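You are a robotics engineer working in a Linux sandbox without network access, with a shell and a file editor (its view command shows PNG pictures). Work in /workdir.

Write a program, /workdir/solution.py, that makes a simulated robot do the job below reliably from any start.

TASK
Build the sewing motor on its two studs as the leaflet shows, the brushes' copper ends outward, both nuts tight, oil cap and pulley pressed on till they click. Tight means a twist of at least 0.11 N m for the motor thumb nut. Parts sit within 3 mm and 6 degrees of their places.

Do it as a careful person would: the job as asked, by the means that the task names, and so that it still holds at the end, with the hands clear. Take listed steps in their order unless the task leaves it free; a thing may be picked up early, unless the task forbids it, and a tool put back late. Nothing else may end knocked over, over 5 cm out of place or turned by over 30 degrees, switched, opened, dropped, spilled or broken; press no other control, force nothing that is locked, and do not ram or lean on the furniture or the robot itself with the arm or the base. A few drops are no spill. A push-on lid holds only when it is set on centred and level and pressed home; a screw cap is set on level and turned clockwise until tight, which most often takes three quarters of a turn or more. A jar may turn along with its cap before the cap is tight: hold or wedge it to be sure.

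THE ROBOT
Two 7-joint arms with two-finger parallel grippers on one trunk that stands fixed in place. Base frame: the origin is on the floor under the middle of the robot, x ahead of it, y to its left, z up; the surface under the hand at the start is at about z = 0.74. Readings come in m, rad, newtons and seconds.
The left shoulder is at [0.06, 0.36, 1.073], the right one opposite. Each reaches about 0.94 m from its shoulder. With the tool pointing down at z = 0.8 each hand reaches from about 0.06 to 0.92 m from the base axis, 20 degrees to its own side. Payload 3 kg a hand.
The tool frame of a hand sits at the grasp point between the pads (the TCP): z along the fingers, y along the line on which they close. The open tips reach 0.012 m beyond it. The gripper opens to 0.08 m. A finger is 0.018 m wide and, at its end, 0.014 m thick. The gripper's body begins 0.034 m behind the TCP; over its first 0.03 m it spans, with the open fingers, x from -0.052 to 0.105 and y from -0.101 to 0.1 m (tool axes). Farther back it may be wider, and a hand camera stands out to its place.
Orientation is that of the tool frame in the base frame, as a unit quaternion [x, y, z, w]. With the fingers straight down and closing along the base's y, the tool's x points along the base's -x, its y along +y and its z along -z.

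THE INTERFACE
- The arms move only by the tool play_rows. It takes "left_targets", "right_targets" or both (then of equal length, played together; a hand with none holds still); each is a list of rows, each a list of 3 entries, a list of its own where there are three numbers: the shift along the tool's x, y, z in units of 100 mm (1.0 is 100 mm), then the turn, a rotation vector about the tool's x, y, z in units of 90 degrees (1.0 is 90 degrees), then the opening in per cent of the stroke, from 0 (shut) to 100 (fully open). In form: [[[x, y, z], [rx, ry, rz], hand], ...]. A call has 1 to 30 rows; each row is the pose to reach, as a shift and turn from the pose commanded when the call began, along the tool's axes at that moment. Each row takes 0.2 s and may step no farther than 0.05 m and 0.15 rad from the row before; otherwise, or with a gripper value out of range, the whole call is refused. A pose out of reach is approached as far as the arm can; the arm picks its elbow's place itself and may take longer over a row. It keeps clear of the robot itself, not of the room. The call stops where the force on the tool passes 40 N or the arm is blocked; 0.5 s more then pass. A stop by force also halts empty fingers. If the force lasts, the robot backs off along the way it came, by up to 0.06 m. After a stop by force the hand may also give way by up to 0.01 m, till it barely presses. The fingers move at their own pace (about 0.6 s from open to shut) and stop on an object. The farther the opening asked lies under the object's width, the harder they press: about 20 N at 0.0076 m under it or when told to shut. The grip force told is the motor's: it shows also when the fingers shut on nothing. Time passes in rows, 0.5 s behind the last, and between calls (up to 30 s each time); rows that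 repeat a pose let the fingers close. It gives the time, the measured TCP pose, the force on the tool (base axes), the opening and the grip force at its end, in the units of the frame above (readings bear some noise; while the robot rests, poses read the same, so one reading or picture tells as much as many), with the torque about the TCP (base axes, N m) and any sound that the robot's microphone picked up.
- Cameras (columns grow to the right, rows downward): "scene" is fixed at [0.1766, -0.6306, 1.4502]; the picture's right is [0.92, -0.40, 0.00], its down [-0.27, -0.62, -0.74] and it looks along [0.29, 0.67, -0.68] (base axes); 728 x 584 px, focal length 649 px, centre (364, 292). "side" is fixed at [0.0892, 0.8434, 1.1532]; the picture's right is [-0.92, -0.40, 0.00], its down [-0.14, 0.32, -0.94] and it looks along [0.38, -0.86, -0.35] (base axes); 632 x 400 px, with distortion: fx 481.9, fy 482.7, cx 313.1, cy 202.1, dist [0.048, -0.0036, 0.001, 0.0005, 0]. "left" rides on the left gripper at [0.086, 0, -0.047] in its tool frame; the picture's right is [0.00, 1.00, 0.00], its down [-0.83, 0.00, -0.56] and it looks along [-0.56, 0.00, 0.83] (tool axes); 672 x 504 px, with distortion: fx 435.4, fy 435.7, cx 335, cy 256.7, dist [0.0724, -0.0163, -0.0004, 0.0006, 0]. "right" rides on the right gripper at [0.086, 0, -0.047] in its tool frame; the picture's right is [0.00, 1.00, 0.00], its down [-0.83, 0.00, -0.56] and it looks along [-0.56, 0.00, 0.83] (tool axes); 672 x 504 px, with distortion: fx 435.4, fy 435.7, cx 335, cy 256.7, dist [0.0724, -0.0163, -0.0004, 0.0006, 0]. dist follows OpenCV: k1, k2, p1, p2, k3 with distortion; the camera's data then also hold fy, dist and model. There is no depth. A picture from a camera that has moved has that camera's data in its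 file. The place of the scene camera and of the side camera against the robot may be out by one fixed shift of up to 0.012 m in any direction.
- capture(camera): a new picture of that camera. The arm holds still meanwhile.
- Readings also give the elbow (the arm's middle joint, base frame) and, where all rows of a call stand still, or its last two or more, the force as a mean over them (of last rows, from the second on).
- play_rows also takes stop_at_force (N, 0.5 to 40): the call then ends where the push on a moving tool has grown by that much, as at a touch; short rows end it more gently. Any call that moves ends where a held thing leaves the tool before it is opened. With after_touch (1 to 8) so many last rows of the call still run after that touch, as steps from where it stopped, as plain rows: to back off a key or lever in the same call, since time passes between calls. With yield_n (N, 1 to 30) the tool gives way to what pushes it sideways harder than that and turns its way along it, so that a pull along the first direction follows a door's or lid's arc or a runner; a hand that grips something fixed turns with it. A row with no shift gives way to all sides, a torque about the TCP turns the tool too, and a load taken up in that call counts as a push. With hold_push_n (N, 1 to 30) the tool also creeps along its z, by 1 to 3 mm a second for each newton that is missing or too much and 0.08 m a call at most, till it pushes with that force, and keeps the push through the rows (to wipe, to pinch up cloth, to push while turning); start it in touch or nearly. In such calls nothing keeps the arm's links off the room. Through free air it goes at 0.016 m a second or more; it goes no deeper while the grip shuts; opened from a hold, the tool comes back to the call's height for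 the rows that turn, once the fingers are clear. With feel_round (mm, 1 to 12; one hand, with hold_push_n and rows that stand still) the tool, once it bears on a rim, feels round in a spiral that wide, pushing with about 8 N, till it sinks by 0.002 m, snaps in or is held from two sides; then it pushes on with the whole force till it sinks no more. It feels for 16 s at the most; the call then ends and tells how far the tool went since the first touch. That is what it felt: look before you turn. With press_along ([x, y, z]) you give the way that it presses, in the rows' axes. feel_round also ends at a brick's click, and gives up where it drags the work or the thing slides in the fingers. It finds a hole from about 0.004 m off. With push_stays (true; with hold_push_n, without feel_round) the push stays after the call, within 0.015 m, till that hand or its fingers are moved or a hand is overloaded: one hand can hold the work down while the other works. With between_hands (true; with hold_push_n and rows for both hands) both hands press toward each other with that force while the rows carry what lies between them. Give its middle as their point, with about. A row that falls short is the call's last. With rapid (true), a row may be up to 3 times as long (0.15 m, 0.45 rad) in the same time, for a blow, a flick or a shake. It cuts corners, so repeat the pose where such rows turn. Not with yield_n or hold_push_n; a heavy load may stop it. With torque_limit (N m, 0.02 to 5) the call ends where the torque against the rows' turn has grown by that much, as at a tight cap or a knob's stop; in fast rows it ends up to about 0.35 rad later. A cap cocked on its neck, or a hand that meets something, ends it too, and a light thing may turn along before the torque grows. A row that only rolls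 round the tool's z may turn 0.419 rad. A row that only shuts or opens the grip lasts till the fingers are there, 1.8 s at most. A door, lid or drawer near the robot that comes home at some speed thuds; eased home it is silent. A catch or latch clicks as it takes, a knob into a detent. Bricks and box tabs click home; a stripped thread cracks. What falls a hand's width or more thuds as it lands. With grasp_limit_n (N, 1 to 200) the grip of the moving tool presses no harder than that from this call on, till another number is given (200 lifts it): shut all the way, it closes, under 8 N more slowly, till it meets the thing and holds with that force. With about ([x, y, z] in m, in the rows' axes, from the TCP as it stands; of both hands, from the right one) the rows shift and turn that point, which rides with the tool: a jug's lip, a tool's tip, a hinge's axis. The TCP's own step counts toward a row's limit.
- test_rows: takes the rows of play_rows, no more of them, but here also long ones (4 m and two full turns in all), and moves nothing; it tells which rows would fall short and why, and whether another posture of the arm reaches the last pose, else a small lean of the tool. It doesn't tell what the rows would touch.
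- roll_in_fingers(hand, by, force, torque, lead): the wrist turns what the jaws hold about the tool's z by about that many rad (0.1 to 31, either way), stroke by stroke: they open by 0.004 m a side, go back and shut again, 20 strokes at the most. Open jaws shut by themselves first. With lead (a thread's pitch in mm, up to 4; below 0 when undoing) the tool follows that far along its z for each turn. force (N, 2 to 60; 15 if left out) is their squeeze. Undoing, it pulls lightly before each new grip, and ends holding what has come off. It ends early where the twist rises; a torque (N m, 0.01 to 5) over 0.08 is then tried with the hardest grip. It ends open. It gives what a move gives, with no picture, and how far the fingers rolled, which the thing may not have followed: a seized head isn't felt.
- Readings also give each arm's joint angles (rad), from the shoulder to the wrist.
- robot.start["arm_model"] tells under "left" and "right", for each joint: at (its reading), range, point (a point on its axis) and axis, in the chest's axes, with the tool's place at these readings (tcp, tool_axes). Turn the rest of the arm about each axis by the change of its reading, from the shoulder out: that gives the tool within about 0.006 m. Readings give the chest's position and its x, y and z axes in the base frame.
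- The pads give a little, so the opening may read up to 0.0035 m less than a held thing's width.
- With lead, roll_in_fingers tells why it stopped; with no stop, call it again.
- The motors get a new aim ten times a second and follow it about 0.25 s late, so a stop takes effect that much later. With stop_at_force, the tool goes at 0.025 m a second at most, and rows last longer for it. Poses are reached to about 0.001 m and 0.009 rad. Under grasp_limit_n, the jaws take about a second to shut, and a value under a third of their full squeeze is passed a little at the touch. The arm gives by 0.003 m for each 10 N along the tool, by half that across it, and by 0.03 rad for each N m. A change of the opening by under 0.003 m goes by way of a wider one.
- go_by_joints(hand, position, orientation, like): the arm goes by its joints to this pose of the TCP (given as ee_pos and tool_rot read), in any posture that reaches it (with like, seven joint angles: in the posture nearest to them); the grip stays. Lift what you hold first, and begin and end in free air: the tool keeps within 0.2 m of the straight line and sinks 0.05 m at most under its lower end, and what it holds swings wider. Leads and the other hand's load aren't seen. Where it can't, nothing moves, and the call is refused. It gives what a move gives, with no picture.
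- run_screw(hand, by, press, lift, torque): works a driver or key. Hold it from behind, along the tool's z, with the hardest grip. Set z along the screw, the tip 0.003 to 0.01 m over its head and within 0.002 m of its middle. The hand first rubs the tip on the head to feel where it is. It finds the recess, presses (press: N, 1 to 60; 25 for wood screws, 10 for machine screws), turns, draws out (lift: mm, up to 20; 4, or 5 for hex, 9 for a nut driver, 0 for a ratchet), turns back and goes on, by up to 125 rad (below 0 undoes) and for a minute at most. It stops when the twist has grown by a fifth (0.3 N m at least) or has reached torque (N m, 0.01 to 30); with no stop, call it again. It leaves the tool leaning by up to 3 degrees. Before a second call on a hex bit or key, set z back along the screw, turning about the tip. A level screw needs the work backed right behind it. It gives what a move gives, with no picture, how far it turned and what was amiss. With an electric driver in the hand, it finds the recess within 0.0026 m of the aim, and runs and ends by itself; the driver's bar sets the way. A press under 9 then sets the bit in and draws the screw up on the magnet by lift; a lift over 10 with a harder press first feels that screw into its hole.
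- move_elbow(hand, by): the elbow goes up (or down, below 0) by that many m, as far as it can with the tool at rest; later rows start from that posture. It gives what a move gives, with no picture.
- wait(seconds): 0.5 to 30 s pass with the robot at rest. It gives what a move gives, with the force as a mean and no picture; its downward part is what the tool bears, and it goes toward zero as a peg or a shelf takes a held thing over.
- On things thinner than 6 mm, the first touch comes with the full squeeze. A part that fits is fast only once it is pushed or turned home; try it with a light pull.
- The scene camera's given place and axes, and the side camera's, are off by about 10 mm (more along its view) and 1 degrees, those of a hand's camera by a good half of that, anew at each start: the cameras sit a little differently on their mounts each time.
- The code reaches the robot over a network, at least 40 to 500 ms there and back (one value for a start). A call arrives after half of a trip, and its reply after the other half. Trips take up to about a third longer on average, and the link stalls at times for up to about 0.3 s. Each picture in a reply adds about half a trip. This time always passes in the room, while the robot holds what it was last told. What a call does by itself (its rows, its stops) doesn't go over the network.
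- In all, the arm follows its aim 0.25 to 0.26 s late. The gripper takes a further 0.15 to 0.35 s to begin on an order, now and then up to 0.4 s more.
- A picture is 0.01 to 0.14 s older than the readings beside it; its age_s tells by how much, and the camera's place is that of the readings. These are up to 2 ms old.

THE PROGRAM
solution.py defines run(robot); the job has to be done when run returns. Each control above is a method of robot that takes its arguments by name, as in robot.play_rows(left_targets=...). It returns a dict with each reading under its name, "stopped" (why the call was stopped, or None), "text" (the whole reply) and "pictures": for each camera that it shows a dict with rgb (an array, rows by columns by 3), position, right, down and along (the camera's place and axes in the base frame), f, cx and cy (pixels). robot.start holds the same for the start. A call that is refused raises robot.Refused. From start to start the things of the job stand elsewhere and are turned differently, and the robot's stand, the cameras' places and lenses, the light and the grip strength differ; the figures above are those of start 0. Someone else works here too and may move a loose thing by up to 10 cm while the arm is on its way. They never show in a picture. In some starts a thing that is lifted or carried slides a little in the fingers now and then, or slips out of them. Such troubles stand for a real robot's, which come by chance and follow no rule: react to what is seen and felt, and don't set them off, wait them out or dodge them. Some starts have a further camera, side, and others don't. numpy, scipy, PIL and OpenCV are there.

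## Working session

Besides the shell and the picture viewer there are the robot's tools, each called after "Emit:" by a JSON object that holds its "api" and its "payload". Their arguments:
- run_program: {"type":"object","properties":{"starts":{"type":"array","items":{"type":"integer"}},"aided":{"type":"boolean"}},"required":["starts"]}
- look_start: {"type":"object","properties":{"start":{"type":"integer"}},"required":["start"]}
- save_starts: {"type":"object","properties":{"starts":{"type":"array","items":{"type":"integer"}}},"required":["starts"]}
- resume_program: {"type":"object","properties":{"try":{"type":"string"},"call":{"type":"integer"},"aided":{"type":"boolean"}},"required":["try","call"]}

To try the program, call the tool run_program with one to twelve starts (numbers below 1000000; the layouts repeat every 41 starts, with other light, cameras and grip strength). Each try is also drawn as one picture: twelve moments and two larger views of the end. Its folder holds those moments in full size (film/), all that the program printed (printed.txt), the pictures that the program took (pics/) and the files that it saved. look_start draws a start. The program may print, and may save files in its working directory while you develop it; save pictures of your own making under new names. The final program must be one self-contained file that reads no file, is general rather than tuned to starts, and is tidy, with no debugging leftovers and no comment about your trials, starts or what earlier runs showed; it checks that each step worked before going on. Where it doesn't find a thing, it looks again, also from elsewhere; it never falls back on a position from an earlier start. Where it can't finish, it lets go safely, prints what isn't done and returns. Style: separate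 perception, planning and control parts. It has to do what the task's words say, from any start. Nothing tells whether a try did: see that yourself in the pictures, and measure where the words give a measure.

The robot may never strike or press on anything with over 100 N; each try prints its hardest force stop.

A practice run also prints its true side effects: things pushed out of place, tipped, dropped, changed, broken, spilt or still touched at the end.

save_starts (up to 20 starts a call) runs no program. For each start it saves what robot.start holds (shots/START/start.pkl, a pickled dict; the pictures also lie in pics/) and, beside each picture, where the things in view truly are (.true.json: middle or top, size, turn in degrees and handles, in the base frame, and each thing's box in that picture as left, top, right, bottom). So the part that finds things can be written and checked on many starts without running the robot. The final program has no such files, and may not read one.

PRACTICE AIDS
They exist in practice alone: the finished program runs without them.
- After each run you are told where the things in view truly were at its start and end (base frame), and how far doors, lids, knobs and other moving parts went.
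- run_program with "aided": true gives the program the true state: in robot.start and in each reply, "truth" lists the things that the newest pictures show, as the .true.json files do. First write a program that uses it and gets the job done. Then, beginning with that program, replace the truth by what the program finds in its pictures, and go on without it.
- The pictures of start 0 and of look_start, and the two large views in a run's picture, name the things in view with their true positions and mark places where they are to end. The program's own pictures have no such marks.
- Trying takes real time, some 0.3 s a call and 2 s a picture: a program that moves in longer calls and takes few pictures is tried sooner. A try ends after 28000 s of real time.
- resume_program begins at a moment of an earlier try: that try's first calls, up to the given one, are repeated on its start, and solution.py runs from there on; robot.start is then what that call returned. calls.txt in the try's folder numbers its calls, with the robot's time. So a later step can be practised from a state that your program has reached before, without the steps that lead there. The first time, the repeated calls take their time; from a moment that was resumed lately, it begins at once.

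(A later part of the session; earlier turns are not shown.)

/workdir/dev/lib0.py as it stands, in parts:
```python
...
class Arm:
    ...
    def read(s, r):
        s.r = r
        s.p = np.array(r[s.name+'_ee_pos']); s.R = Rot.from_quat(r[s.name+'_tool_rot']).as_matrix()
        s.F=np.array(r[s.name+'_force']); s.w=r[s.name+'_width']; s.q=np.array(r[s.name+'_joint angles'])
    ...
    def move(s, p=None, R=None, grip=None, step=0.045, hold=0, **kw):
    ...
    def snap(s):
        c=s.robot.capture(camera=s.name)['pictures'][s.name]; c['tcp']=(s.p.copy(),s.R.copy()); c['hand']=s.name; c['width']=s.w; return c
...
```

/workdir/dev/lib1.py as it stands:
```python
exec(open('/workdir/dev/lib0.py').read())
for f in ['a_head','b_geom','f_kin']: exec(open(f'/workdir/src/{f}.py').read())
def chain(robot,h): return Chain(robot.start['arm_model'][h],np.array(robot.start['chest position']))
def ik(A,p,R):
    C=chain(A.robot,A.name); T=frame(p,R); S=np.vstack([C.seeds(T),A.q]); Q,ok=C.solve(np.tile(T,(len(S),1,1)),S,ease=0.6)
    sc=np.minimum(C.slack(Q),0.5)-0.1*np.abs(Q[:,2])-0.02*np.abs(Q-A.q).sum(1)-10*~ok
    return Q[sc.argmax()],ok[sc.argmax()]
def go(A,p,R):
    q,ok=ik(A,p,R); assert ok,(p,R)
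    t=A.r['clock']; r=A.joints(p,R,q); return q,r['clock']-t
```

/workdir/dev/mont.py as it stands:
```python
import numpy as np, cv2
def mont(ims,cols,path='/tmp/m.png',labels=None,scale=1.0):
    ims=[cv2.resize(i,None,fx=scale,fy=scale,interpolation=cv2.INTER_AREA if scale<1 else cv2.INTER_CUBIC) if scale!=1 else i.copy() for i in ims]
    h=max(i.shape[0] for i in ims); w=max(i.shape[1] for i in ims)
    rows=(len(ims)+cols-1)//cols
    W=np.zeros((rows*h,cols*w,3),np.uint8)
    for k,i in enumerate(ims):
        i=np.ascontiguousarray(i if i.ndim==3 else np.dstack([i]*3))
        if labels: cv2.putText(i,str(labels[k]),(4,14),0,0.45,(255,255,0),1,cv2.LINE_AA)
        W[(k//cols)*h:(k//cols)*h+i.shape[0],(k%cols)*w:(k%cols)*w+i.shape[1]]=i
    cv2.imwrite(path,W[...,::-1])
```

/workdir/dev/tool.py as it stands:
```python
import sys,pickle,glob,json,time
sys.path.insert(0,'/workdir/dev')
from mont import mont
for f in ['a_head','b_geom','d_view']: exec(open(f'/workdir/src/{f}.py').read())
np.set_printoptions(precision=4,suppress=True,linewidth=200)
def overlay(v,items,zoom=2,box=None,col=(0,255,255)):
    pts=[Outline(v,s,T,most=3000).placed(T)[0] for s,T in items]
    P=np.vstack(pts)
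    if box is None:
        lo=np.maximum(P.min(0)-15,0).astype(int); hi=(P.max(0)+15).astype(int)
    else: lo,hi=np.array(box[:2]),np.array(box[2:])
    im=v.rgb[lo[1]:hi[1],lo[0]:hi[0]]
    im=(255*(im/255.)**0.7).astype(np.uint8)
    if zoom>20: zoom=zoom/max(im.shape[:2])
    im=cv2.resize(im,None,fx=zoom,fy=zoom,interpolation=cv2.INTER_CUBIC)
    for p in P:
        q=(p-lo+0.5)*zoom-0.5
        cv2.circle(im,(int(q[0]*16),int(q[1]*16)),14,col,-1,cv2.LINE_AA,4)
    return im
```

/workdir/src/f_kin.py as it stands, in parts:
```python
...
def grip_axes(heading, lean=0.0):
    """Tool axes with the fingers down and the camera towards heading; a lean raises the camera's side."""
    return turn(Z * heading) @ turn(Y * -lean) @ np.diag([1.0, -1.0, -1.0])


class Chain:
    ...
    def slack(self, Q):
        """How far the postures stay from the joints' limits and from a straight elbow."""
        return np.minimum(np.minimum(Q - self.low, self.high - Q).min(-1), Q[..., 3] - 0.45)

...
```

View /workdir/start0/pics/000_scene.png

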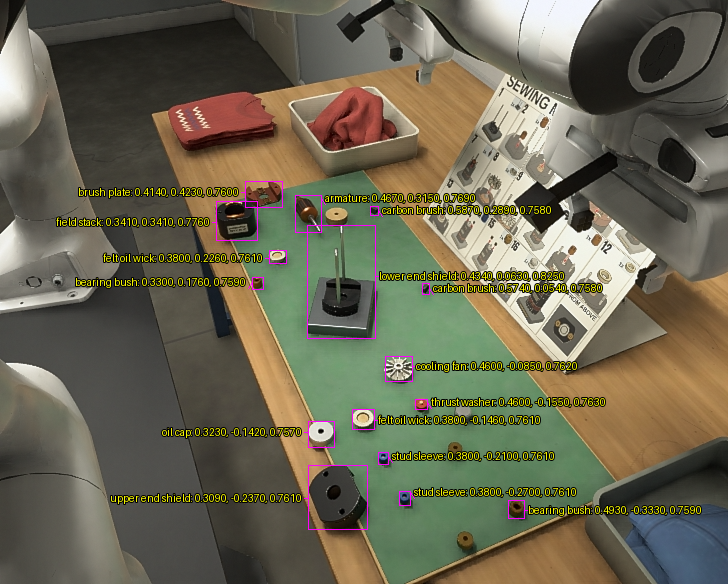

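```bash
cd /workdir; cat dev/stats.py; python -c "
import json,glob
for f in sorted(glob.glob('shots/0/pics/*.true.json'))[:1]:
    print(f); print(open(f).read()[:5000])
"; ls runs/008_start0 runs/008_start0/pics runs/005_start0/pics
```

```text
import json,pickle,glob,collections,numpy as np
def truth(s):
    seen={}
    for c in ['scene','side','left','right']:
        try: d=json.load(open(f'/workdir/shots/{s}/pics/000_{c}.true.json'))
        except: continue
        for t in d['things']:
            seen[(t['name'],tuple(t['centre']))]=t
    return [seen[k] for k in sorted(seen)]
if __name__=='__main__':
    by=collections.defaultdict(list)
    for s in range(40):
        T=truth(s)
        st=pickle.load(open(f'/workdir/shots/{s}/start.pkl','rb'))
        fan=[t for t in T if t['name']=='cooling fan']
        base=[t for t in T if t['name']=='lower end shield']
        odd=[(t['name'],t['centre'],t['tilt']) for t in T if (t['tilt']>2 and t['name']!='armature') or (t['name']=='armature' and (abs(t['tilt']-90)>3 or t['centre'][2]<0.765))]
        print(s,len(T),'fan',fan[0]['centre'] if fan else None,'base',base[0]['centre'][:2],base[0]['yaw'],odd)
        for t in T: by[t['name']].append(t['centre'])
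    for k,v in by.items():
        v=np.array(v); print(k,len(v),v.min(0),v.max(0))
shots/0/pics/000_left.true.json
{"time_s": 0.0, "things": [{"name": "lower end shield", "centre": [0.434, 0.063, 0.825], "size": [0.11, 0.09, 0.146], "yaw": 60.0, "tilt": 0, "foot_top_z": [0.752, 0.898]}, {"name": "bearing bush", "centre": [0.33, 0.176, 0.759], "size": [0.016, 0.016, 0.014], "yaw": 177.0, "tilt": 0, "foot_top_z": [0.752, 0.766]}, {"name": "felt oil wick", "centre": [0.38, 0.226, 0.761], "size": [0.028, 0.028, 0.007], "yaw": -90.0, "tilt": 0, "foot_top_z": [0.758, 0.765]}, {"name": "bearing bush", "centre": [0.493, -0.333, 0.759], "size": [0.016, 0.016, 0.014], "yaw": 28.0, "tilt": 0, "foot_top_z": [0.752, 0.766]}, {"name": "felt oil wick", "centre": [0.38, -0.146, 0.761], "size": [0.028, 0.028, 0.007], "yaw": -90.0, "tilt": 0, "foot_top_z": [0.758, 0.765]}, {"name": "brush plate", "centre": [0.414, 0.423, 0.76], "size": [0.068, 0.054, 0.016], "yaw": -178.0, "tilt": 0, "foot_top_z": [0.752, 0.768]}, {"name": "carbon brush", "centre": [0.574, 0.054, 0.758], "size": [0.006, 0.016, 0.012], "yaw": -53.0, "tilt": 0, "foot_top_z": [0.752, 0.764], "box": [91, 16, 123, 45]}, {"name": "carbon brush", "centre": [0.587, 0.289, 0.758], "size": [0.006, 0.016, 0.012], "yaw": 24.0, "tilt": 0, "foot_top_z": [0.752, 0.764], "box": [431, 43, 457, 64]}, {"name": "field stack", "centre": [0.341, 0.341, 0.776], "size": [0.067, 0.054, 0.048], "yaw": 170.0, "tilt": 0, "foot_top_z": [0.752, 0.8]}, {"name": "armature", "centre": [0.467, 0.315, 0.769], "size": [0.034, 0.034, 0.122], "yaw": 1.0, "tilt": 90, "foot_top_z": [0.749, 0.788]}, {"name": "cooling fan", "centre": [0.46, -0.085, 0.762], "size": [0.039, 0.039, 0.009], "yaw": -90.0, "tilt": 0, "foot_top_z": [0.758, 0.767]}, {"name": "thrust washer",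 "centre": [0.46, -0.155, 0.763], "size": [0.016, 0.016, 0.004], "yaw": -90.0, "tilt": 0, "foot_top_z": [0.761, 0.765]}, {"name": "upper end shield", "centre": [0.309, -0.237, 0.761], "size": [0.068, 0.054, 0.025], "yaw": 90.0, "tilt": 20, "foot_top_z": [0.74, 0.782]}, {"name": "stud sleeve", "centre": [0.38, -0.21, 0.761], "size": [0.012, 0.012, 0.01], "yaw": -90.0, "tilt": 0, "foot_top_z": [0.756, 0.766]}, {"name": "stud sleeve", "centre": [0.38, -0.27, 0.761], "size": [0.012, 0.012, 0.01], "yaw": -90.0, "tilt": 0, "foot_top_z": [0.756, 0.766]}, {"name": "oil cap", "centre": [0.323, -0.142, 0.757], "size": [0.034, 0.034, 0.01], "yaw": -38.0, "tilt": 0, "foot_top_z": [0.752, 0.762]}]}
runs/005_start0/pics:
000_left.json
000_left.png
000_right.json
000_right.png
000_scene.json
000_scene.png
000_side.json
000_side.png
005_left.json
005_left.png
007_left.json
007_left.png
010_left.json
010_left.png
012_left.json
012_left.png
014_left.json
014_left.png
017_left.json
017_left.png
019_left.json
019_left.png
022_left.json
022_left.png
024_left.json
024_left.png
028_left.json
028_left.png
030_left.json
030_left.png
034_right.json
034_right.png
036_right.json
036_right.png
039_right.json
039_right.png
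041_right.json
041_right.png
043_right.json
043_right.png
046_right.json
046_right.png
048_right.json
048_right.png
050_right.json
050_right.png

runs/008_start0:
calls.txt
film
film.png
looks.pkl
pics
printed.txt
solution.py

runs/008_start0/pics:
000_left.json
000_left.png
000_right.json
000_right.png
000_scene.json
000_scene.png
000_side.json
000_side.png
005_left.json
005_left.png
007_left.json
007_left.png
011_left.json
011_left.png
015_left.json
015_left.png
018_left.json
018_left.png
022_left.json
022_left.png
026_left.json
026_left.png
030_left.json
030_left.png
033_left.json
033_left.png
036_left.json
036_left.png
039_left.json
039_left.png
043_left.json
043_left.png
046_left.json
046_left.png
050_left.json
050_left.png
054_left.json
054_left.png
058_left.json
058_left.png
061_left.json
061_left.png
064_left.json
064_left.png
067_left.json
067_left.png
071_left.json
071_left.png
075_left.json
075_left.png
078_left.json
078_left.png
082_left.json
082_left.png
086_left.json
086_left.png
089_left.json
089_left.png
092_left.json
092_left.png
```

```bash
cd /workdir; python -c "
import sys; sys.path.insert(0,'dev')
from mont import mont
import cv2,glob
fs=sorted(glob.glob('runs/008_start0/pics/0*_left.png'))[1:]
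ims=[cv2.imread(f)[...,::-1] for f in fs]
mont(ims,6,labels=[f[-12:-9] for f in fs],scale=0.4)
"
```

```text
(no output)
```

View /tmp/m.png

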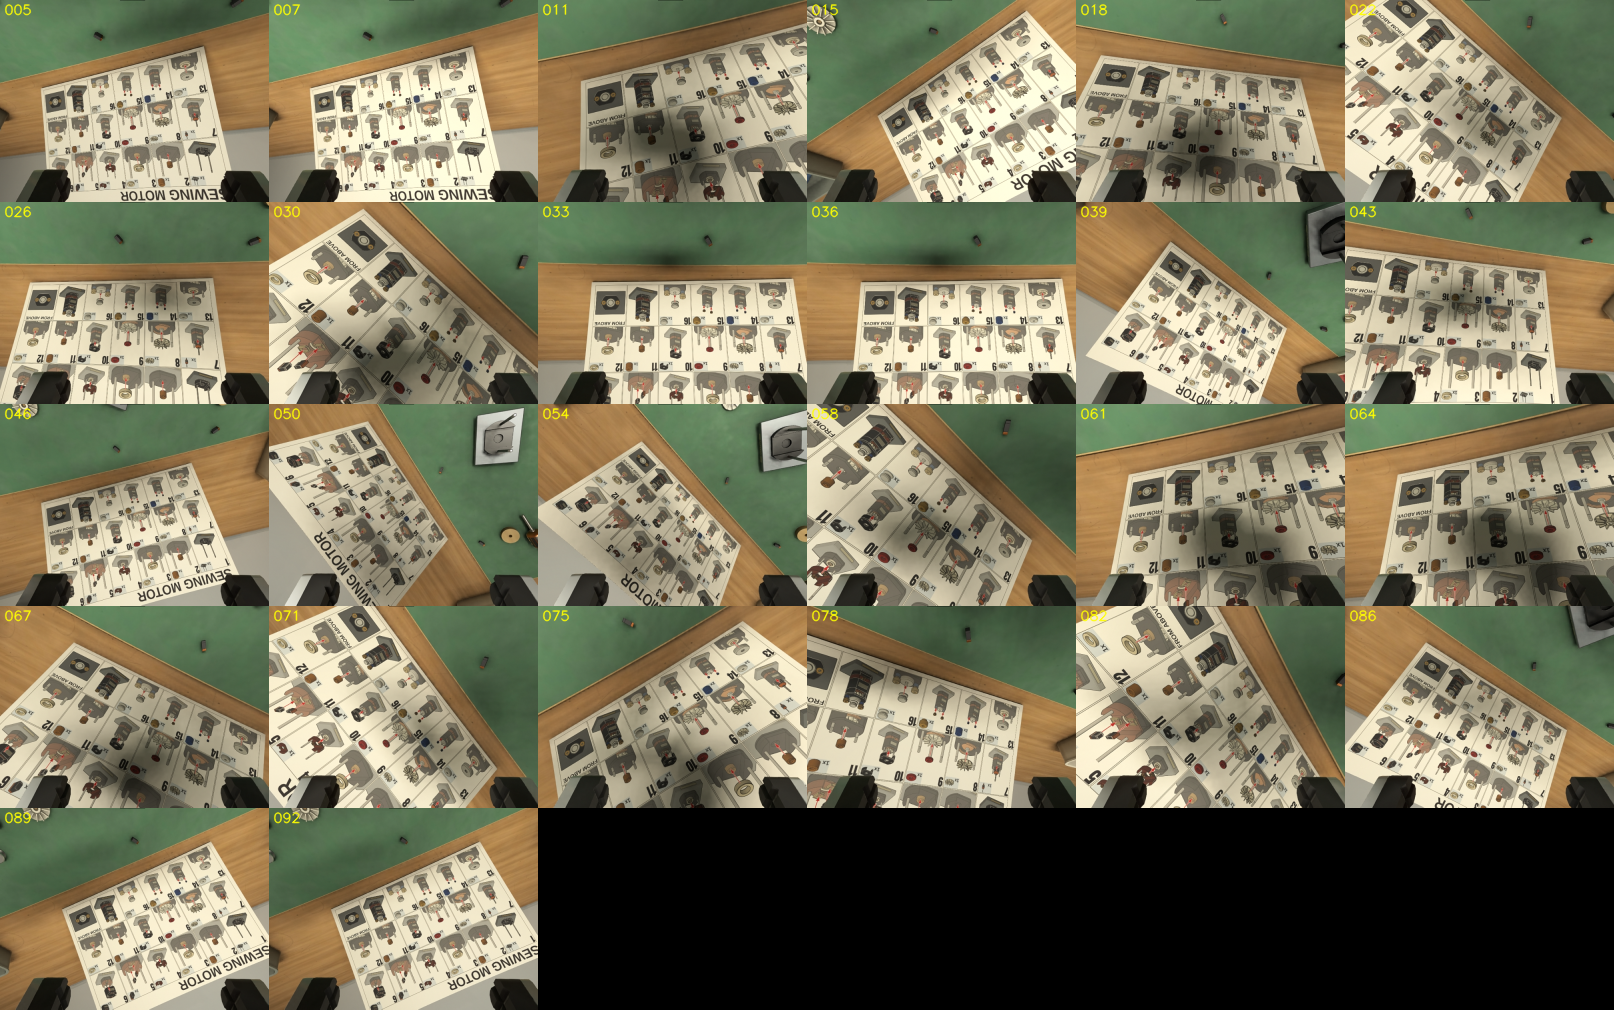

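```bash
cd /workdir; python -c "
import sys; sys.path.insert(0,'dev')
from mont import mont
import cv2,glob,numpy as np
fs=['runs/008_start0/pics/%s_left.png'%k for k in ('007','043')]
ims=[cv2.imread(f)[::-1,::-1,::-1] for f in fs]
mont([ims[0][:330,60:600]],1,scale=3)
"; ls runs/003_start0/pics runs/004_start0/pics | head -60
```

```text
runs/003_start0/pics:
000_left.json
000_left.png
000_right.json
000_right.png
000_scene.json
000_scene.png
000_side.json
000_side.png
005_left.json
005_left.png
007_left.json
007_left.png
010_left.json
010_left.png
012_left.json
012_left.png
016_right.json
016_right.png
018_right.json
018_right.png

runs/004_start0/pics:
000_left.json
000_left.png
000_right.json
000_right.png
000_scene.json
000_scene.png
000_side.json
000_side.png
005_left.json
005_left.png
```

View /tmp/m.png

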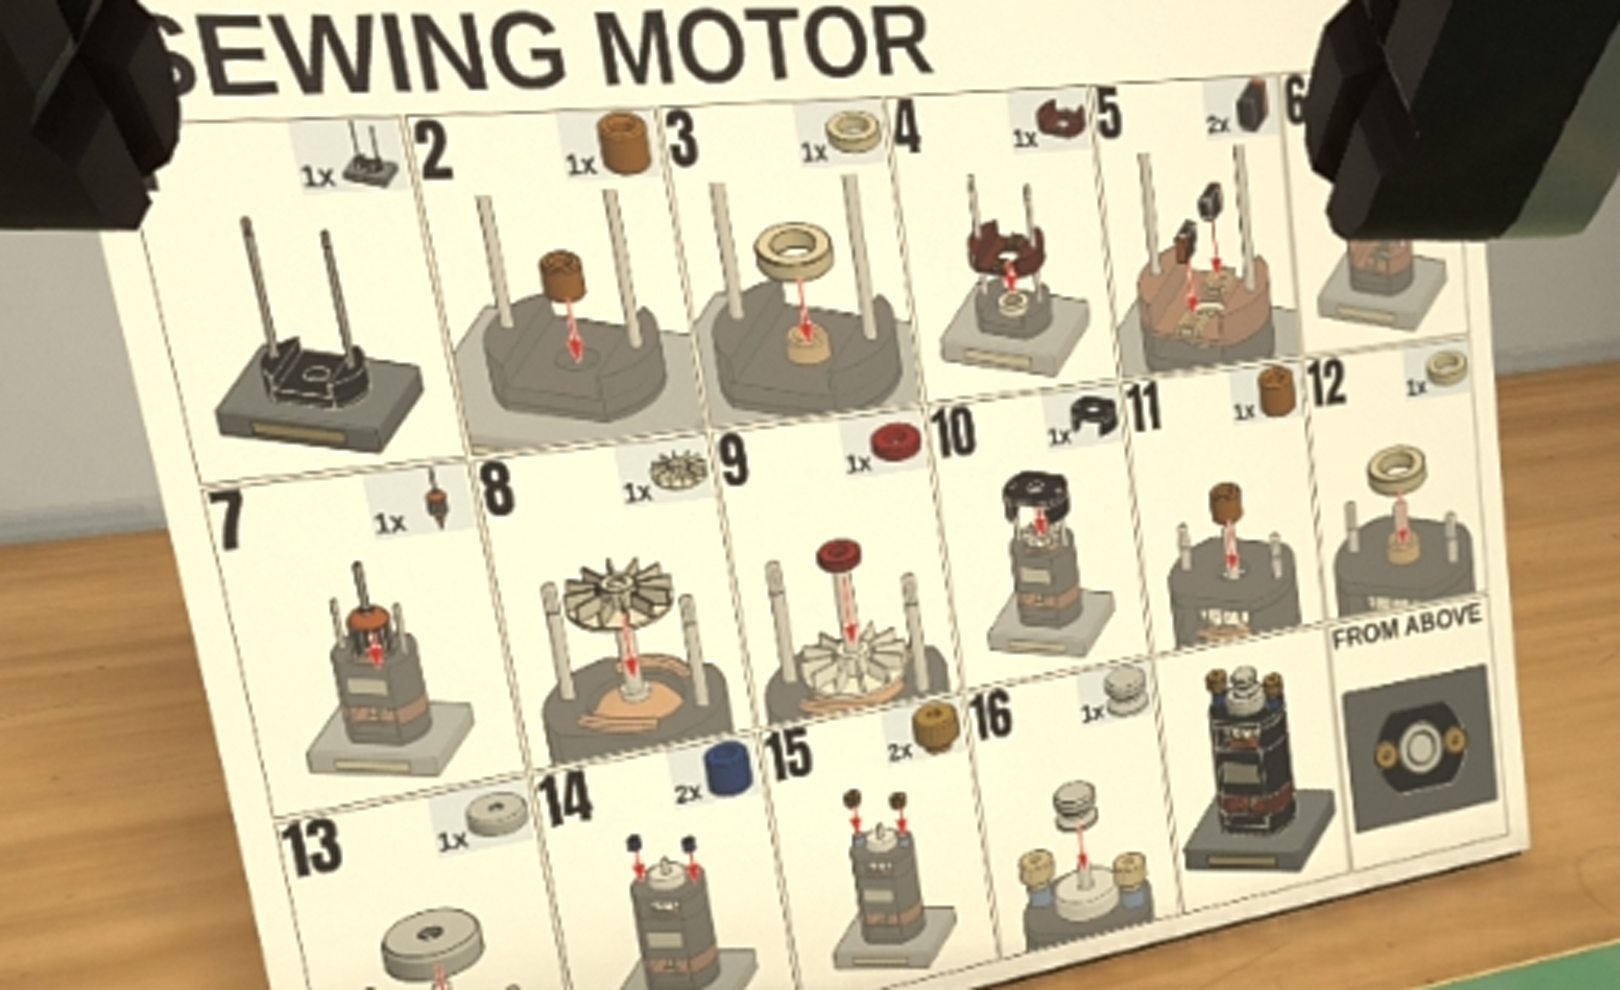

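```bash
cd /workdir; cat dev/cal4.py | head -40; timeout 500 python dev/cal4.py 2>&1 | tail -12
```

```text
exec(open('/workdir/dev/ba.py').read()); exec(open('/workdir/dev/shapes0.py').read())
import inspect
o=pickle.load(open('/workdir/runs/007_start0/looks.pkl','rb')); o5=pickle.load(open('runs/005_start0/looks.pkl','rb'))
mounts={'left':frame([-0.00528,0.0,0.0047],turn([0.0052,-0.0053,0.0004])),'right':frame([0.0015,-0.0015,0.002],turn([0,-0.002,0.008]))}
B=base2(**{'lx': 54.28, 'ly': 44.28, 'hp': 21.6, 'hf': 31.59, 'hc': 41.76, 'gap': 19.19, 'rp': 8.52, 'dp': 6.11, 'st': 26.48, 'rs': 2.39, 'top': 145.94, 'R': 33.81, 'W': 26.77, 'z0': 0.13})
V=[mk(c) for c in o[7:]]
for v in V: v.usable[420:]=0
items=[Item(lambda:B,upright([0.434,0.0632,0.752],np.radians(60.2)),name='base')]
m={'right':mounts['right']}
print(ba(V,items,m,[5,4,4,3,3,2,2,2],screens=False)); show(items,m); mounts.update(m)
v=View(o[7]); v.hand='right'; v.told=NOM
it=Item(lambda **k:fingers(80.1,**k),np.eye(4),dict(yb=9.5,yo=14.5,zt=10.5),dof=(1,)); ba([v],[it],mounts,[5,5,3,2],free_mount=False); show([it])
names=list(o5); V={n:mk(o5[n],'left' if i<11 else 'right') for i,n in enumerate(names)}
for v in V.values(): v.usable[420:]=0; v.pose=v.told@mounts[v.hand]
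pickle.dump(mounts,open('/tmp/m0.pkl','wb'))
def P(f,*skip): return {k:p.default for k,p in inspect.signature(f).parameters.items() if k not in skip}
d=np.radians
J=[('plate',plate,upright([0.414,0.423,0.752],d(-178)),P(plate),['plate_o','plate_t','field_o']),
('field',field,upright([0.341,0.341,0.752],d(170)),P(field),['field_o','field_t']),
('arm',armature,frame([0.466,0.376,0.769],turn(Z*d(1))@turn(X*d(90))),P(armature,'L'),['arm_o','arm_t','brush_o']),
('shield',shield,frame([0.309,-0.237,0.761],turn(Y*d(-20))@turn(Z*d(90)))@frame([0,0,-0.0125]),P(shield),['shield_o','shield_t','cap_o']),
('brush',brush,upright([0.587,0.289,0.752],d(24+180)),P(brush,'h'),['brush_o']),
('bush',bush,upright([0.33,0.176,0.752]),P(bush),['bush_o','wick_o','base_t']),
('cap',cap,upright([0.323,-0.142,0.752]),P(cap),['cap_o','shield_o','shield_t']),
('pulley',pulley,upright([0.506,-0.194,0.752]),P(pulley),['pulley_o','washer_o','nut1_o']),
('nut',nut,upright([0.468,-0.237,0.752]),P(nut),['nut1_o','sleeve_o','washer_o']),
('fan',fan,upright([0.46,-0.085,0.758]),P(fan),['fan_o','washer_o']),
('washer',tub,upright([0.46,-0.155,0.761]),dict(ro=8,ri=3.3,h=4),['washer_o','fan_o','pulley_o']),
('sleeve',tub,upright([0.38,-0.21,0.756]),dict(ro=6,ri=3,h=10),['sleeve_o','shield_o','shield_t']),
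('disc',lambda ro,ri,h:Shape(tube(ro,ri,h)),upright([0.515,0.296,0.752]),dict(ro=20,ri=3.6,h=14),['arm_o','arm_t','brush_o'])]
ims=[]
for n,f,T,p,vs in J:
    it=Item(f,T,p,dof=(0,1,2,3,4,5) if n=='shield' else (0,1,5),name=n)
    e=ba([V[k] for k in vs],[it],mounts,[12,10,8,6,5,5,4,3,3,2,2],free_mount=False); show([it])
    ims.append(overlay(V[vs[0]],[(it.shape(),it.T)],400))
mont(ims,5)
field [0.3408 0.3416 0.752 ] yaw 169.45 tilt 0.00 {'R': 33.81, 'W': 26.72, 'h': 41.22, 'rb': 18.26, 'rh': 3.28, 'st': 26.51}
arm [0.4666 0.3759 0.769 ] yaw 0.53 tilt 90.00 {'rs': 3.15, 'z1': 11.61, 'z2': 18.44, 'z3': 30.12, 'z4': 36.69, 'z5': 66.92, 'z6': 74.89, 'z7': 77.9, 'rc': 7.77, 'rb': 16.76}
shield [ 0.3124 -0.237   0.7483] yaw 89.59 tilt 16.23 {'R': 33.65, 'W': 26.5, 'h': 26.35, 't': 6.68, 'gap': 21.93, 'rb': 8.79, 'rh': 3.3, 'st': 26.85}
brush [0.5867 0.2887 0.752 ] yaw -155.46 tilt 0.00 {'w': 2.88, 'l0': -7.78, 'l1': 5.23, 'l2': 7.71, 'lc': -5.16}
bush [0.3302 0.1762 0.752 ] yaw 0.11 tilt 0.00 {'ro': 8.03, 'h': 12.91, 'c': 0.98, 'ri': 3.55, 'rc': 4.96}
cap [ 0.3237 -0.1418  0.752 ] yaw 0.04 tilt 0.00 {'ro': 16.57, 'h': 10.58, 'c': 0.59, 'ri': 3.92}
pulley [ 0.5051 -0.1889  0.752 ] yaw 0.01 tilt 0.00 {'ro': 11.01, 'h': 15.74, 'c': 1.52, 't': 1.65, 'rg': 6.32}
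nut [ 0.4676 -0.2348  0.752 ] yaw 0.01 tilt 0.00 {'ro': 8.8, 'h': 14.02, 'hb': 5.68, 'ri': 2.44, 'rn': 4.05}
fan [ 0.4612 -0.0846  0.758 ] yaw -0.16 tilt 0.00 {'ro': 19.69, 't': 1.51, 'rh': 6.51, 'h': 8.75, 'ri': 3.38}
washer [ 0.4605 -0.1548  0.761 ] yaw -0.08 tilt 0.00 {'ro': 7.99, 'ri': 3.67, 'h': 4.98}
sleeve [ 0.382  -0.2103  0.756 ] yaw 0.01 tilt 0.00 {'ro': 6.09, 'ri': 2.79, 'h': 8.89}
disc [0.5152 0.295  0.752 ] yaw 0.14 tilt 0.00 {'ro': 20.1, 'ri': 3.87, 'h': 13.94}
```

```bash
cd /workdir; cat > solution.py <<'EOF'
exec(open('/workdir/dev/lib1.py').read())
def run(robot):
    A=Arm(robot,'left'); B=Arm(robot,'right')
    B.move([0.45,-0.4,1.12])
    c=np.array([0.434,0.0632,0.752]); yaw=np.radians(60.2); u=np.array([np.cos(yaw),np.sin(yaw),0])
    top=c+0.0265*u+[0,0,0.146]
    R=grip_axes(yaw-np.pi/2)
    def probe(local,R,depth):
        p=top-R@(np.array(local)*MM)
        A.move(p,R); r=A.move(p-[0,0,depth*MM],step=0.002,stop_at_force=2)
        q=A.R.T@(top-A.p)/MM
        print(local,'hit' if r['stopped'] else 'free',q.round(1),A.F.round(0))
        A.move(p,R)
    R=grip_axes(yaw+np.pi/2)
    A.move(top+[0,0,0.06],R,grip=0)
    s=1 if (R[:,1]@-u)>0 else -1
    for pts in ([(26,0),(34,0),(50,0),(64,0),(74,0),(86,0),(100,0),(110,0),(50,8),(50,14),(86,12),(86,18),(86,26),(86,40),(26,14),(26,40)],[(-26,0),(-34,0),(-44,0),(-52,0),(-58,0),(-40,10),(-40,20),(-40,30),(-40,45),(-26,30),(-26,60)]):
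        A.move(top-R@np.array([pts[0][0]*MM,0,0.04]))
        for x,y in pts: probe((x,s*y,-26),R,50)
        A.move(A.cp+[0,0,0.07])
    A.move(top+[0,0.1,0.12])
    best=[]
    for sg in (1,-1):
        z=-Y; y=sg*Z; R=np.array([np.cross(y,z),y,z]).T
        q,ok=ik(A,top+[0,0,0.04],R); best.append((ok,chain(robot,'left').slack(q),sg,R))
    ok,sl,sg,R=max(best,key=lambda b:b[:2]); print(ok,sl,sg)
    go(A,top+[0,0.05,0.1],R); A.move(top+[0,0,0.04],R)
    for x,z in [(0,16),(0,14),(0,12),(0,8),(0,3),(0,-2),(0,-7),(0,-12),(0,-17),(0,-22),(0,-27),(9,8),(11,8),(13,8),(11,-10),(13,-10),(13,-25),(15,-25),(8,12),(10,12)]:
        probe((x,-sg*32,z),R,26)
    print(A.w)
EOF
```

```text
(no output)
```

Emit:
{"api": "run_program", "payload": {"starts": [0], "aided": true}}

```text
start 0: the program ran to its end; ended at 338 s after 150 calls; force stops 0; side effects: none; picture: runs/010_start0/film.png
truly, at the start (base frame, m): lower end shield middle [0.434, 0.063, 0.825], turned 60.0 degrees; bearing bush middle [0.33, 0.176, 0.759], turned 177.0 degrees; felt oil wick middle [0.38, 0.226, 0.761], turned -90.0 degrees; bearing bush middle [0.493, -0.333, 0.759], turned 28.0 degrees; felt oil wick middle [0.38, -0.146, 0.761], turned -90.0 degrees; brush plate middle [0.414, 0.423, 0.76], turned -178.0 degrees; carbon brush middle [0.574, 0.054, 0.758], turned -53.0 degrees; carbon brush middle [0.587, 0.289, 0.758], turned 24.0 degrees; field stack middle [0.341, 0.341, 0.776], turned 170.0 degrees; armature middle [0.467, 0.315, 0.769], turned 1.0 degrees; cooling fan middle [0.46, -0.085, 0.762], turned -90.0 degrees; thrust washer middle [0.46, -0.155, 0.763], turned -90.0 degrees; upper end shield middle [0.309, -0.237, 0.761], turned 90.0 degrees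; stud sleeve middle [0.38, -0.21, 0.761], turned -90.0 degrees; stud sleeve middle [0.38, -0.27, 0.761], turned -90.0 degrees; oil cap middle [0.323, -0.142, 0.757], turned -38.0 degrees
truly, at the end (base frame, m): lower end shield middle [0.434, 0.063, 0.825], turned 60.0 degrees; bearing bush middle [0.33, 0.176, 0.759], turned 177.0 degrees; felt oil wick middle [0.38, 0.226, 0.761], turned -90.0 degrees; bearing bush middle [0.493, -0.333, 0.759], turned 28.0 degrees; felt oil wick middle [0.38, -0.146, 0.761], turned -90.0 degrees; brush plate middle [0.414, 0.423, 0.76], turned -178.0 degrees; carbon brush middle [0.574, 0.054, 0.758], turned -53.0 degrees; carbon brush middle [0.587, 0.289, 0.758], turned 24.0 degrees; field stack middle [0.341, 0.341, 0.776], turned 170.0 degrees; armature middle [0.467, 0.315, 0.769], turned 1.0 degrees; cooling fan middle [0.46, -0.085, 0.762], turned -90.0 degrees; thrust washer middle [0.46, -0.155, 0.763], turned -90.0 degrees; upper end shield middle [0.309, -0.237, 0.761], turned 90.0 degrees; stud sleeve middle [0.38, -0.21, 0.761], turned -90.0 degrees; stud sleeve middle [0.38, -0.27, 0.761], turned -90.0 degrees; oil cap middle [0.323, -0.142, 0.757], turned -38.0 degrees
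(26, 0, -26) free [ 26.5   0.2 -76.3] [-0.  1. -1.]
(34, 0, -26) free [ 34.3  -0.6 -76.2] [1. 0. 0.]
(50, 0, -26) free [ 50.7   0.2 -76.5] [-0.  0.  0.]
(64, 0, -26) hit [ 64.    0.5 -73.9] [ 0. -1. -0.]
(74, 0, -26) hit [ 74.1  -0.2 -62.9] [ 0. -0.  0.]
(86, 0, -26) hit [ 86.1  -0.3 -54.7] [0. 0. 1.]
(100, 0, -26) hit [100.2  -0.7 -53.2] [ 1. -1. -1.]
(110, 0, -26) hit [110.1   0.7 -67.9] [0. 0. 1.]
(50, -8, -26) free [ 48.9  -8.6 -75.6] [ 0. -1.  0.]
(50, -14, -26) free [ 49.4 -13.7 -75.9] [ 1.  1. -0.]
(86, -12, -26) hit [ 85.1 -11.7 -55.3] [ 0. -0.  0.]
(86, -18, -26) free [ 86.6 -18.6 -75.4] [-1. -0. -1.]
(86, -26, -26) free [ 85.6 -27.  -75.1] [ 0. -0. -0.]
(86, -40, -26) free [ 86.2 -40.7 -75.7] [-1. -0.  0.]
(26, -14, -26) free [ 26.3 -14.2 -75.5] [ 0. -0.  2.]
(26, -40, -26) free [ 26.5 -39.9 -75.5] [0. 1. 0.]
(-26, 0, -26) free [-25.2  -0.4 -75.9] [-1.  1. -0.]
(-34, 0, -26) hit [-34.1   0.2 -45. ] [-1.  0. -0.]
(-44, 0, -26) hit [-43.5  -0.4 -44.9] [ 0.  1. -0.]
(-52, 0, -26) hit [-51.7  -0.  -45.1] [-1.  1.  1.]
(-58, 0, -26) free [-58.4  -0.1 -75.9] [-0. -0.  2.]
(-40, -10, -26) hit [-39.6 -10.3 -45. ] [-0.  0.  0.]
(-40, -20, -26) free [-40.8 -19.4 -76.5] [ 0.  0. -0.]
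(-40, -30, -26) free [-41.  -29.8 -75.7] [ 0. -1. -0.]
(-40, -45, -26) free [-40.4 -44.4 -75.6] [ 1.  1. -0.]
(-26, -30, -26) free [-26.9 -29.8 -75.9] [-1. -0.  0.]
(-26, -60, -26) free [-26.7 -59.7 -76.1] [ 0. -0.  0.]
True 0.4913056385128729 -1
(0, 32, 16) free [ 0.2  5.7 15.8] [1. 0. 1.]
(0, 32, 14) hit [ 0.2 12.8 14.1] [0. 0. 1.]
(0, 32, 12) hit [-0.3 13.3 11.8] [ 1. -0.  0.]
(0, 32, 8) hit [ 0.3 13.2  8. ] [-0. -1.  1.]
(0, 32, 3) hit [-0.2 13.3  3.6] [ 0. -0.  0.]
(0, 32, -2) hit [-0.2 13.1 -2.2] [-0.  1. -0.]
(0, 32, -7) hit [ 0.5 15.8 -7. ] [-1.  1. -0.]
(0, 32, -12) hit [  0.   19.1 -12.4] [0. 0. 0.]
(0, 32, -17) hit [ -0.4  21.8 -17.1] [ 0.  0. -1.]
(0, 32, -22) hit [  0.4  24.  -22. ] [-1.  0.  0.]
(0, 32, -27) hit [ -0.3  24.2 -26.4] [ 0.  0. -0.]
(9, 32, 8) hit [ 9.5 13.4  7.8] [-1. -1. -1.]
(11, 32, 8) hit [11.1 12.4  8. ] [ 0. -1. -1.]
(13, 32, 8) free [12.3  6.5  7.8] [0. 0. 1.]
(11, 32, -10) hit [11.1 17.1 -9.8] [ 0.  1. -0.]
(13, 32, -10) free [12.7  6.  -9.9] [ 1. -0.  0.]
(13, 32, -25) hit [ 12.8  13.  -25.5] [0. 0. 0.]
(15, 32, -25) free [ 14.8   6.4 -24.9] [-1. -1. -0.]
(8, 32, 12) hit [ 7.5 13.4 12.7] [0. 0. 0.]
(10, 32, 12) hit [11.  12.6 11.7] [ 1. -0.  0.]
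0.0001
```

```bash
cd /workdir; cat > solution.py <<'EOF'
exec(open('/workdir/dev/lib1.py').read())
def run(robot):
    A=Arm(robot,'left'); B=Arm(robot,'right')
    B.move([0.45,-0.4,1.12])
    c=np.array([0.434,0.0632,0.752]); yaw=np.radians(60.2); u=np.array([np.cos(yaw),np.sin(yaw),0])
    top=c+0.0265*u+[0,0,0.146]
    A.move(c+[0,0,0.2],grip_axes(yaw),grip=100)
    pics=[]
    def probe(local,R,a,b):
        p=top-R@(np.array([local[0],local[1],-a])*MM)
        A.move(p,R); r=A.move(p-[0,0,(b-a)*MM],step=0.002,stop_at_force=2)
        q=A.R.T@(top-A.p)/MM
        print(local,'hit' if r['stopped'] else 'free',q.round(1),A.F.round(0))
        if not pics: pics.extend([robot.capture(camera='side'),robot.capture(camera='scene'),A.snap()])
        A.move(p,R)
    for d,dy in [(0,0),(8,0),(16,0),(22,0),(0,10),(0,19),(0,-19)]:
        d=np.radians(d)
        print(np.degrees(d).round(),end=' ')
        R=grip_axes(yaw+d)
        loc=R.T@u*26.5
        A.move(top-R@(np.array([loc[0],loc[1]+dy,-28])*MM),R)
        probe((loc[0].round(1),(loc[1]+dy).round(1)),R,28,108)
    A.move(c+[0,0,0.2],grip=0)
    R=grip_axes(yaw+np.pi/2)
    s=1 if (R[:,1]@-u)>0 else -1
    for pts in ([(26,0),(30,0),(34,0),(42,0),(50,0),(42,8),(42,12),(30,20),(30,40)],[(-26,0),(-28,0),(-30,0),(-28,20),(-40,13),(-40,16),(-58,0),(-58,20)]):
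        A.move(top-R@np.array([pts[0][0]*MM,0,0.04]),R)
        for x,y in pts: probe((x,s*y),R,38 if x<0 else 66,104)
        A.move(A.cp+[0,0,0.1])
EOF
```

```text
(no output)
```

Emit:
{"api": "run_program", "payload": {"starts": [0], "aided": true}}

```text
start 0: the program ran to its end; ended at 222 s after 99 calls; force stops 0; side effects: none; picture: runs/011_start0/film.png
truly, at the start (base frame, m): lower end shield middle [0.434, 0.063, 0.825], turned 60.0 degrees; bearing bush middle [0.33, 0.176, 0.759], turned 177.0 degrees; felt oil wick middle [0.38, 0.226, 0.761], turned -90.0 degrees; bearing bush middle [0.493, -0.333, 0.759], turned 28.0 degrees; felt oil wick middle [0.38, -0.146, 0.761], turned -90.0 degrees; brush plate middle [0.414, 0.423, 0.76], turned -178.0 degrees; carbon brush middle [0.574, 0.054, 0.758], turned -53.0 degrees; carbon brush middle [0.587, 0.289, 0.758], turned 24.0 degrees; field stack middle [0.341, 0.341, 0.776], turned 170.0 degrees; armature middle [0.467, 0.315, 0.769], turned 1.0 degrees; cooling fan middle [0.46, -0.085, 0.762], turned -90.0 degrees; thrust washer middle [0.46, -0.155, 0.763], turned -90.0 degrees; upper end shield middle [0.309, -0.237, 0.761], turned 90.0 degrees; stud sleeve middle [0.38, -0.21, 0.761], turned -90.0 degrees; stud sleeve middle [0.38, -0.27, 0.761], turned -90.0 degrees; oil cap middle [0.323, -0.142, 0.757], turned -38.0 degrees
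truly, at the end (base frame, m): lower end shield middle [0.434, 0.063, 0.825], turned 60.0 degrees; bearing bush middle [0.33, 0.176, 0.759], turned 177.0 degrees; felt oil wick middle [0.38, 0.226, 0.761], turned -90.0 degrees; bearing bush middle [0.493, -0.333, 0.759], turned 28.0 degrees; felt oil wick middle [0.38, -0.146, 0.761], turned -90.0 degrees; brush plate middle [0.414, 0.423, 0.76], turned -178.0 degrees; carbon brush middle [0.574, 0.054, 0.758], turned -53.0 degrees; carbon brush middle [0.587, 0.289, 0.758], turned 24.0 degrees; field stack middle [0.341, 0.341, 0.776], turned 170.0 degrees; armature middle [0.467, 0.315, 0.769], turned 1.0 degrees; cooling fan middle [0.46, -0.085, 0.762], turned -90.0 degrees; thrust washer middle [0.46, -0.155, 0.763], turned -90.0 degrees; upper end shield middle [0.309, -0.237, 0.761], turned 90.0 degrees; stud sleeve middle [0.38, -0.21, 0.761], turned -90.0 degrees; stud sleeve middle [0.38, -0.27, 0.761], turned -90.0 degrees; oil cap middle [0.323, -0.142, 0.757], turned -38.0 degrees
0.0 (np.float64(26.5), np.float64(0.0)) hit [ 26.6   0.4 -89.8] [ 1. -0. -0.]
8.0 (np.float64(26.2), np.float64(3.7)) hit [ 26.4   2.4 -90. ] [-0.  1.  1.]
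16.0 (np.float64(25.5), np.float64(7.3)) hit [ 25.7   7.3 -89.3] [-0. -2.  0.]
22.0 (np.float64(24.6), np.float64(9.9)) hit [ 24.2  10.9 -88.1] [-0.  0.  0.]
0.0 (np.float64(26.5), np.float64(10.0)) hit [ 26.6   9.8 -89.6] [0. 0. 1.]
0.0 (np.float64(26.5), np.float64(19.0)) hit [ 26.   19.4 -88.5] [-0.  1. -0.]
0.0 (np.float64(26.5), np.float64(-19.0)) hit [ 26.8 -19.8 -92.2] [0. 1. 2.]
(26, 0) hit [ 26.2   0.4 -90. ] [-0. -0.  0.]
(30, 0) hit [ 29.5  -0.1 -87.9] [-1.  1.  0.]
(34, 0) hit [ 33.2  -0.8 -86.4] [ 0. -1.  1.]
(42, 0) hit [ 42.2   0.1 -82.7] [ 1. -2.  0.]
(50, 0) hit [ 50.6   0.8 -79.5] [0. 1. 0.]
(42, -8) free [  41.9   -8.3 -104.6] [-0.  1.  0.]
(42, -12) free [  41.1  -12.8 -104.2] [ 1. -1. -0.]
(30, -20) hit [ 29.5 -21.  -95.3] [ 1. -0.  0.]
(30, -40) free [  30.2  -38.9 -103.5] [1. 1. 0.]
(-26, 0) hit [-25.5  -0.1 -90. ] [-0.  0. -0.]
(-28, 0) hit [-28.    1.  -45.2] [ 1. -1. -1.]
(-30, 0) hit [-29.5  -0.8 -44.9] [ 0. -1. -0.]
(-28, -20) hit [ -28.8  -19.7 -103.2] [-1. -1. -0.]
(-40, -13) hit [-40.  -13.6 -45. ] [ 0. -0. -0.]
(-40, -16) hit [-40.2 -15.3 -44.9] [ 0.  0. -0.]
(-58, 0) free [ -57.6    0.2 -103.9] [0. 0. 0.]
(-58, -20) free [ -57.5  -19.9 -103.8] [0. 0. 1.]
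```

```bash
cd /workdir; timeout 500 python dev/cal4.py 2>&1 | head -6; python - <<'EOF'
exec(open('/workdir/dev/tool.py').read())
o5=pickle.load(open('runs/005_start0/looks.pkl','rb')); print(list(o5))
ims=[]
for k in ['plate_o','plate_t','brush_o','wick_o','pulley_o','nut1_o']:
    im=o5[k]['rgb'][252-110:252+110,336-130:336+130]; ims.append((255*(im/255.)**0.7).astype(np.uint8))
mont(ims,3,scale=2)
EOF
```

```text
0.41244366519030673
right [2.3236 0.1323 1.717 ] [ 4.0209 -5.1208 11.3527]
base [0.434  0.0627 0.752 ] yaw 60.01 tilt 0.00 {}
 [-0.      0.0002 -0.    ] yaw -0.00 tilt 0.00 {'yb': 8.66, 'yo': 13.43, 'zt': 10.32}
plate [0.4143 0.4238 0.752 ] yaw -178.07 tilt 0.00 {'R': 34.04, 'W': 27.08, 'hf': 2.35, 'h': 15.12, 'gap': 19.06, 'rb': 9.28, 'rh': 2.95, 'st': 26.52, 'xi': 3.79, 'xo': 5.81, 'hh': 5.8, 'y0': 11.21, 'y1': 26.58, 'y2': 26.9, 'y3': 10.46}
field [0.3408 0.3416 0.752 ] yaw 169.45 tilt 0.00 {'R': 33.81, 'W': 26.72, 'h': 41.22, 'rb': 18.26, 'rh': 3.28, 'st': 26.51}
['plate_o', 'plate_t', 'field_o', 'field_t', 'arm_o', 'arm_t', 'wick_o', 'bush_o', 'brush_o', 'base_t', 'base_o', 'fan_o', 'washer_o', 'pulley_o', 'nut1_o', 'sleeve_o', 'cap_o', 'shield_o', 'shield_t']
```

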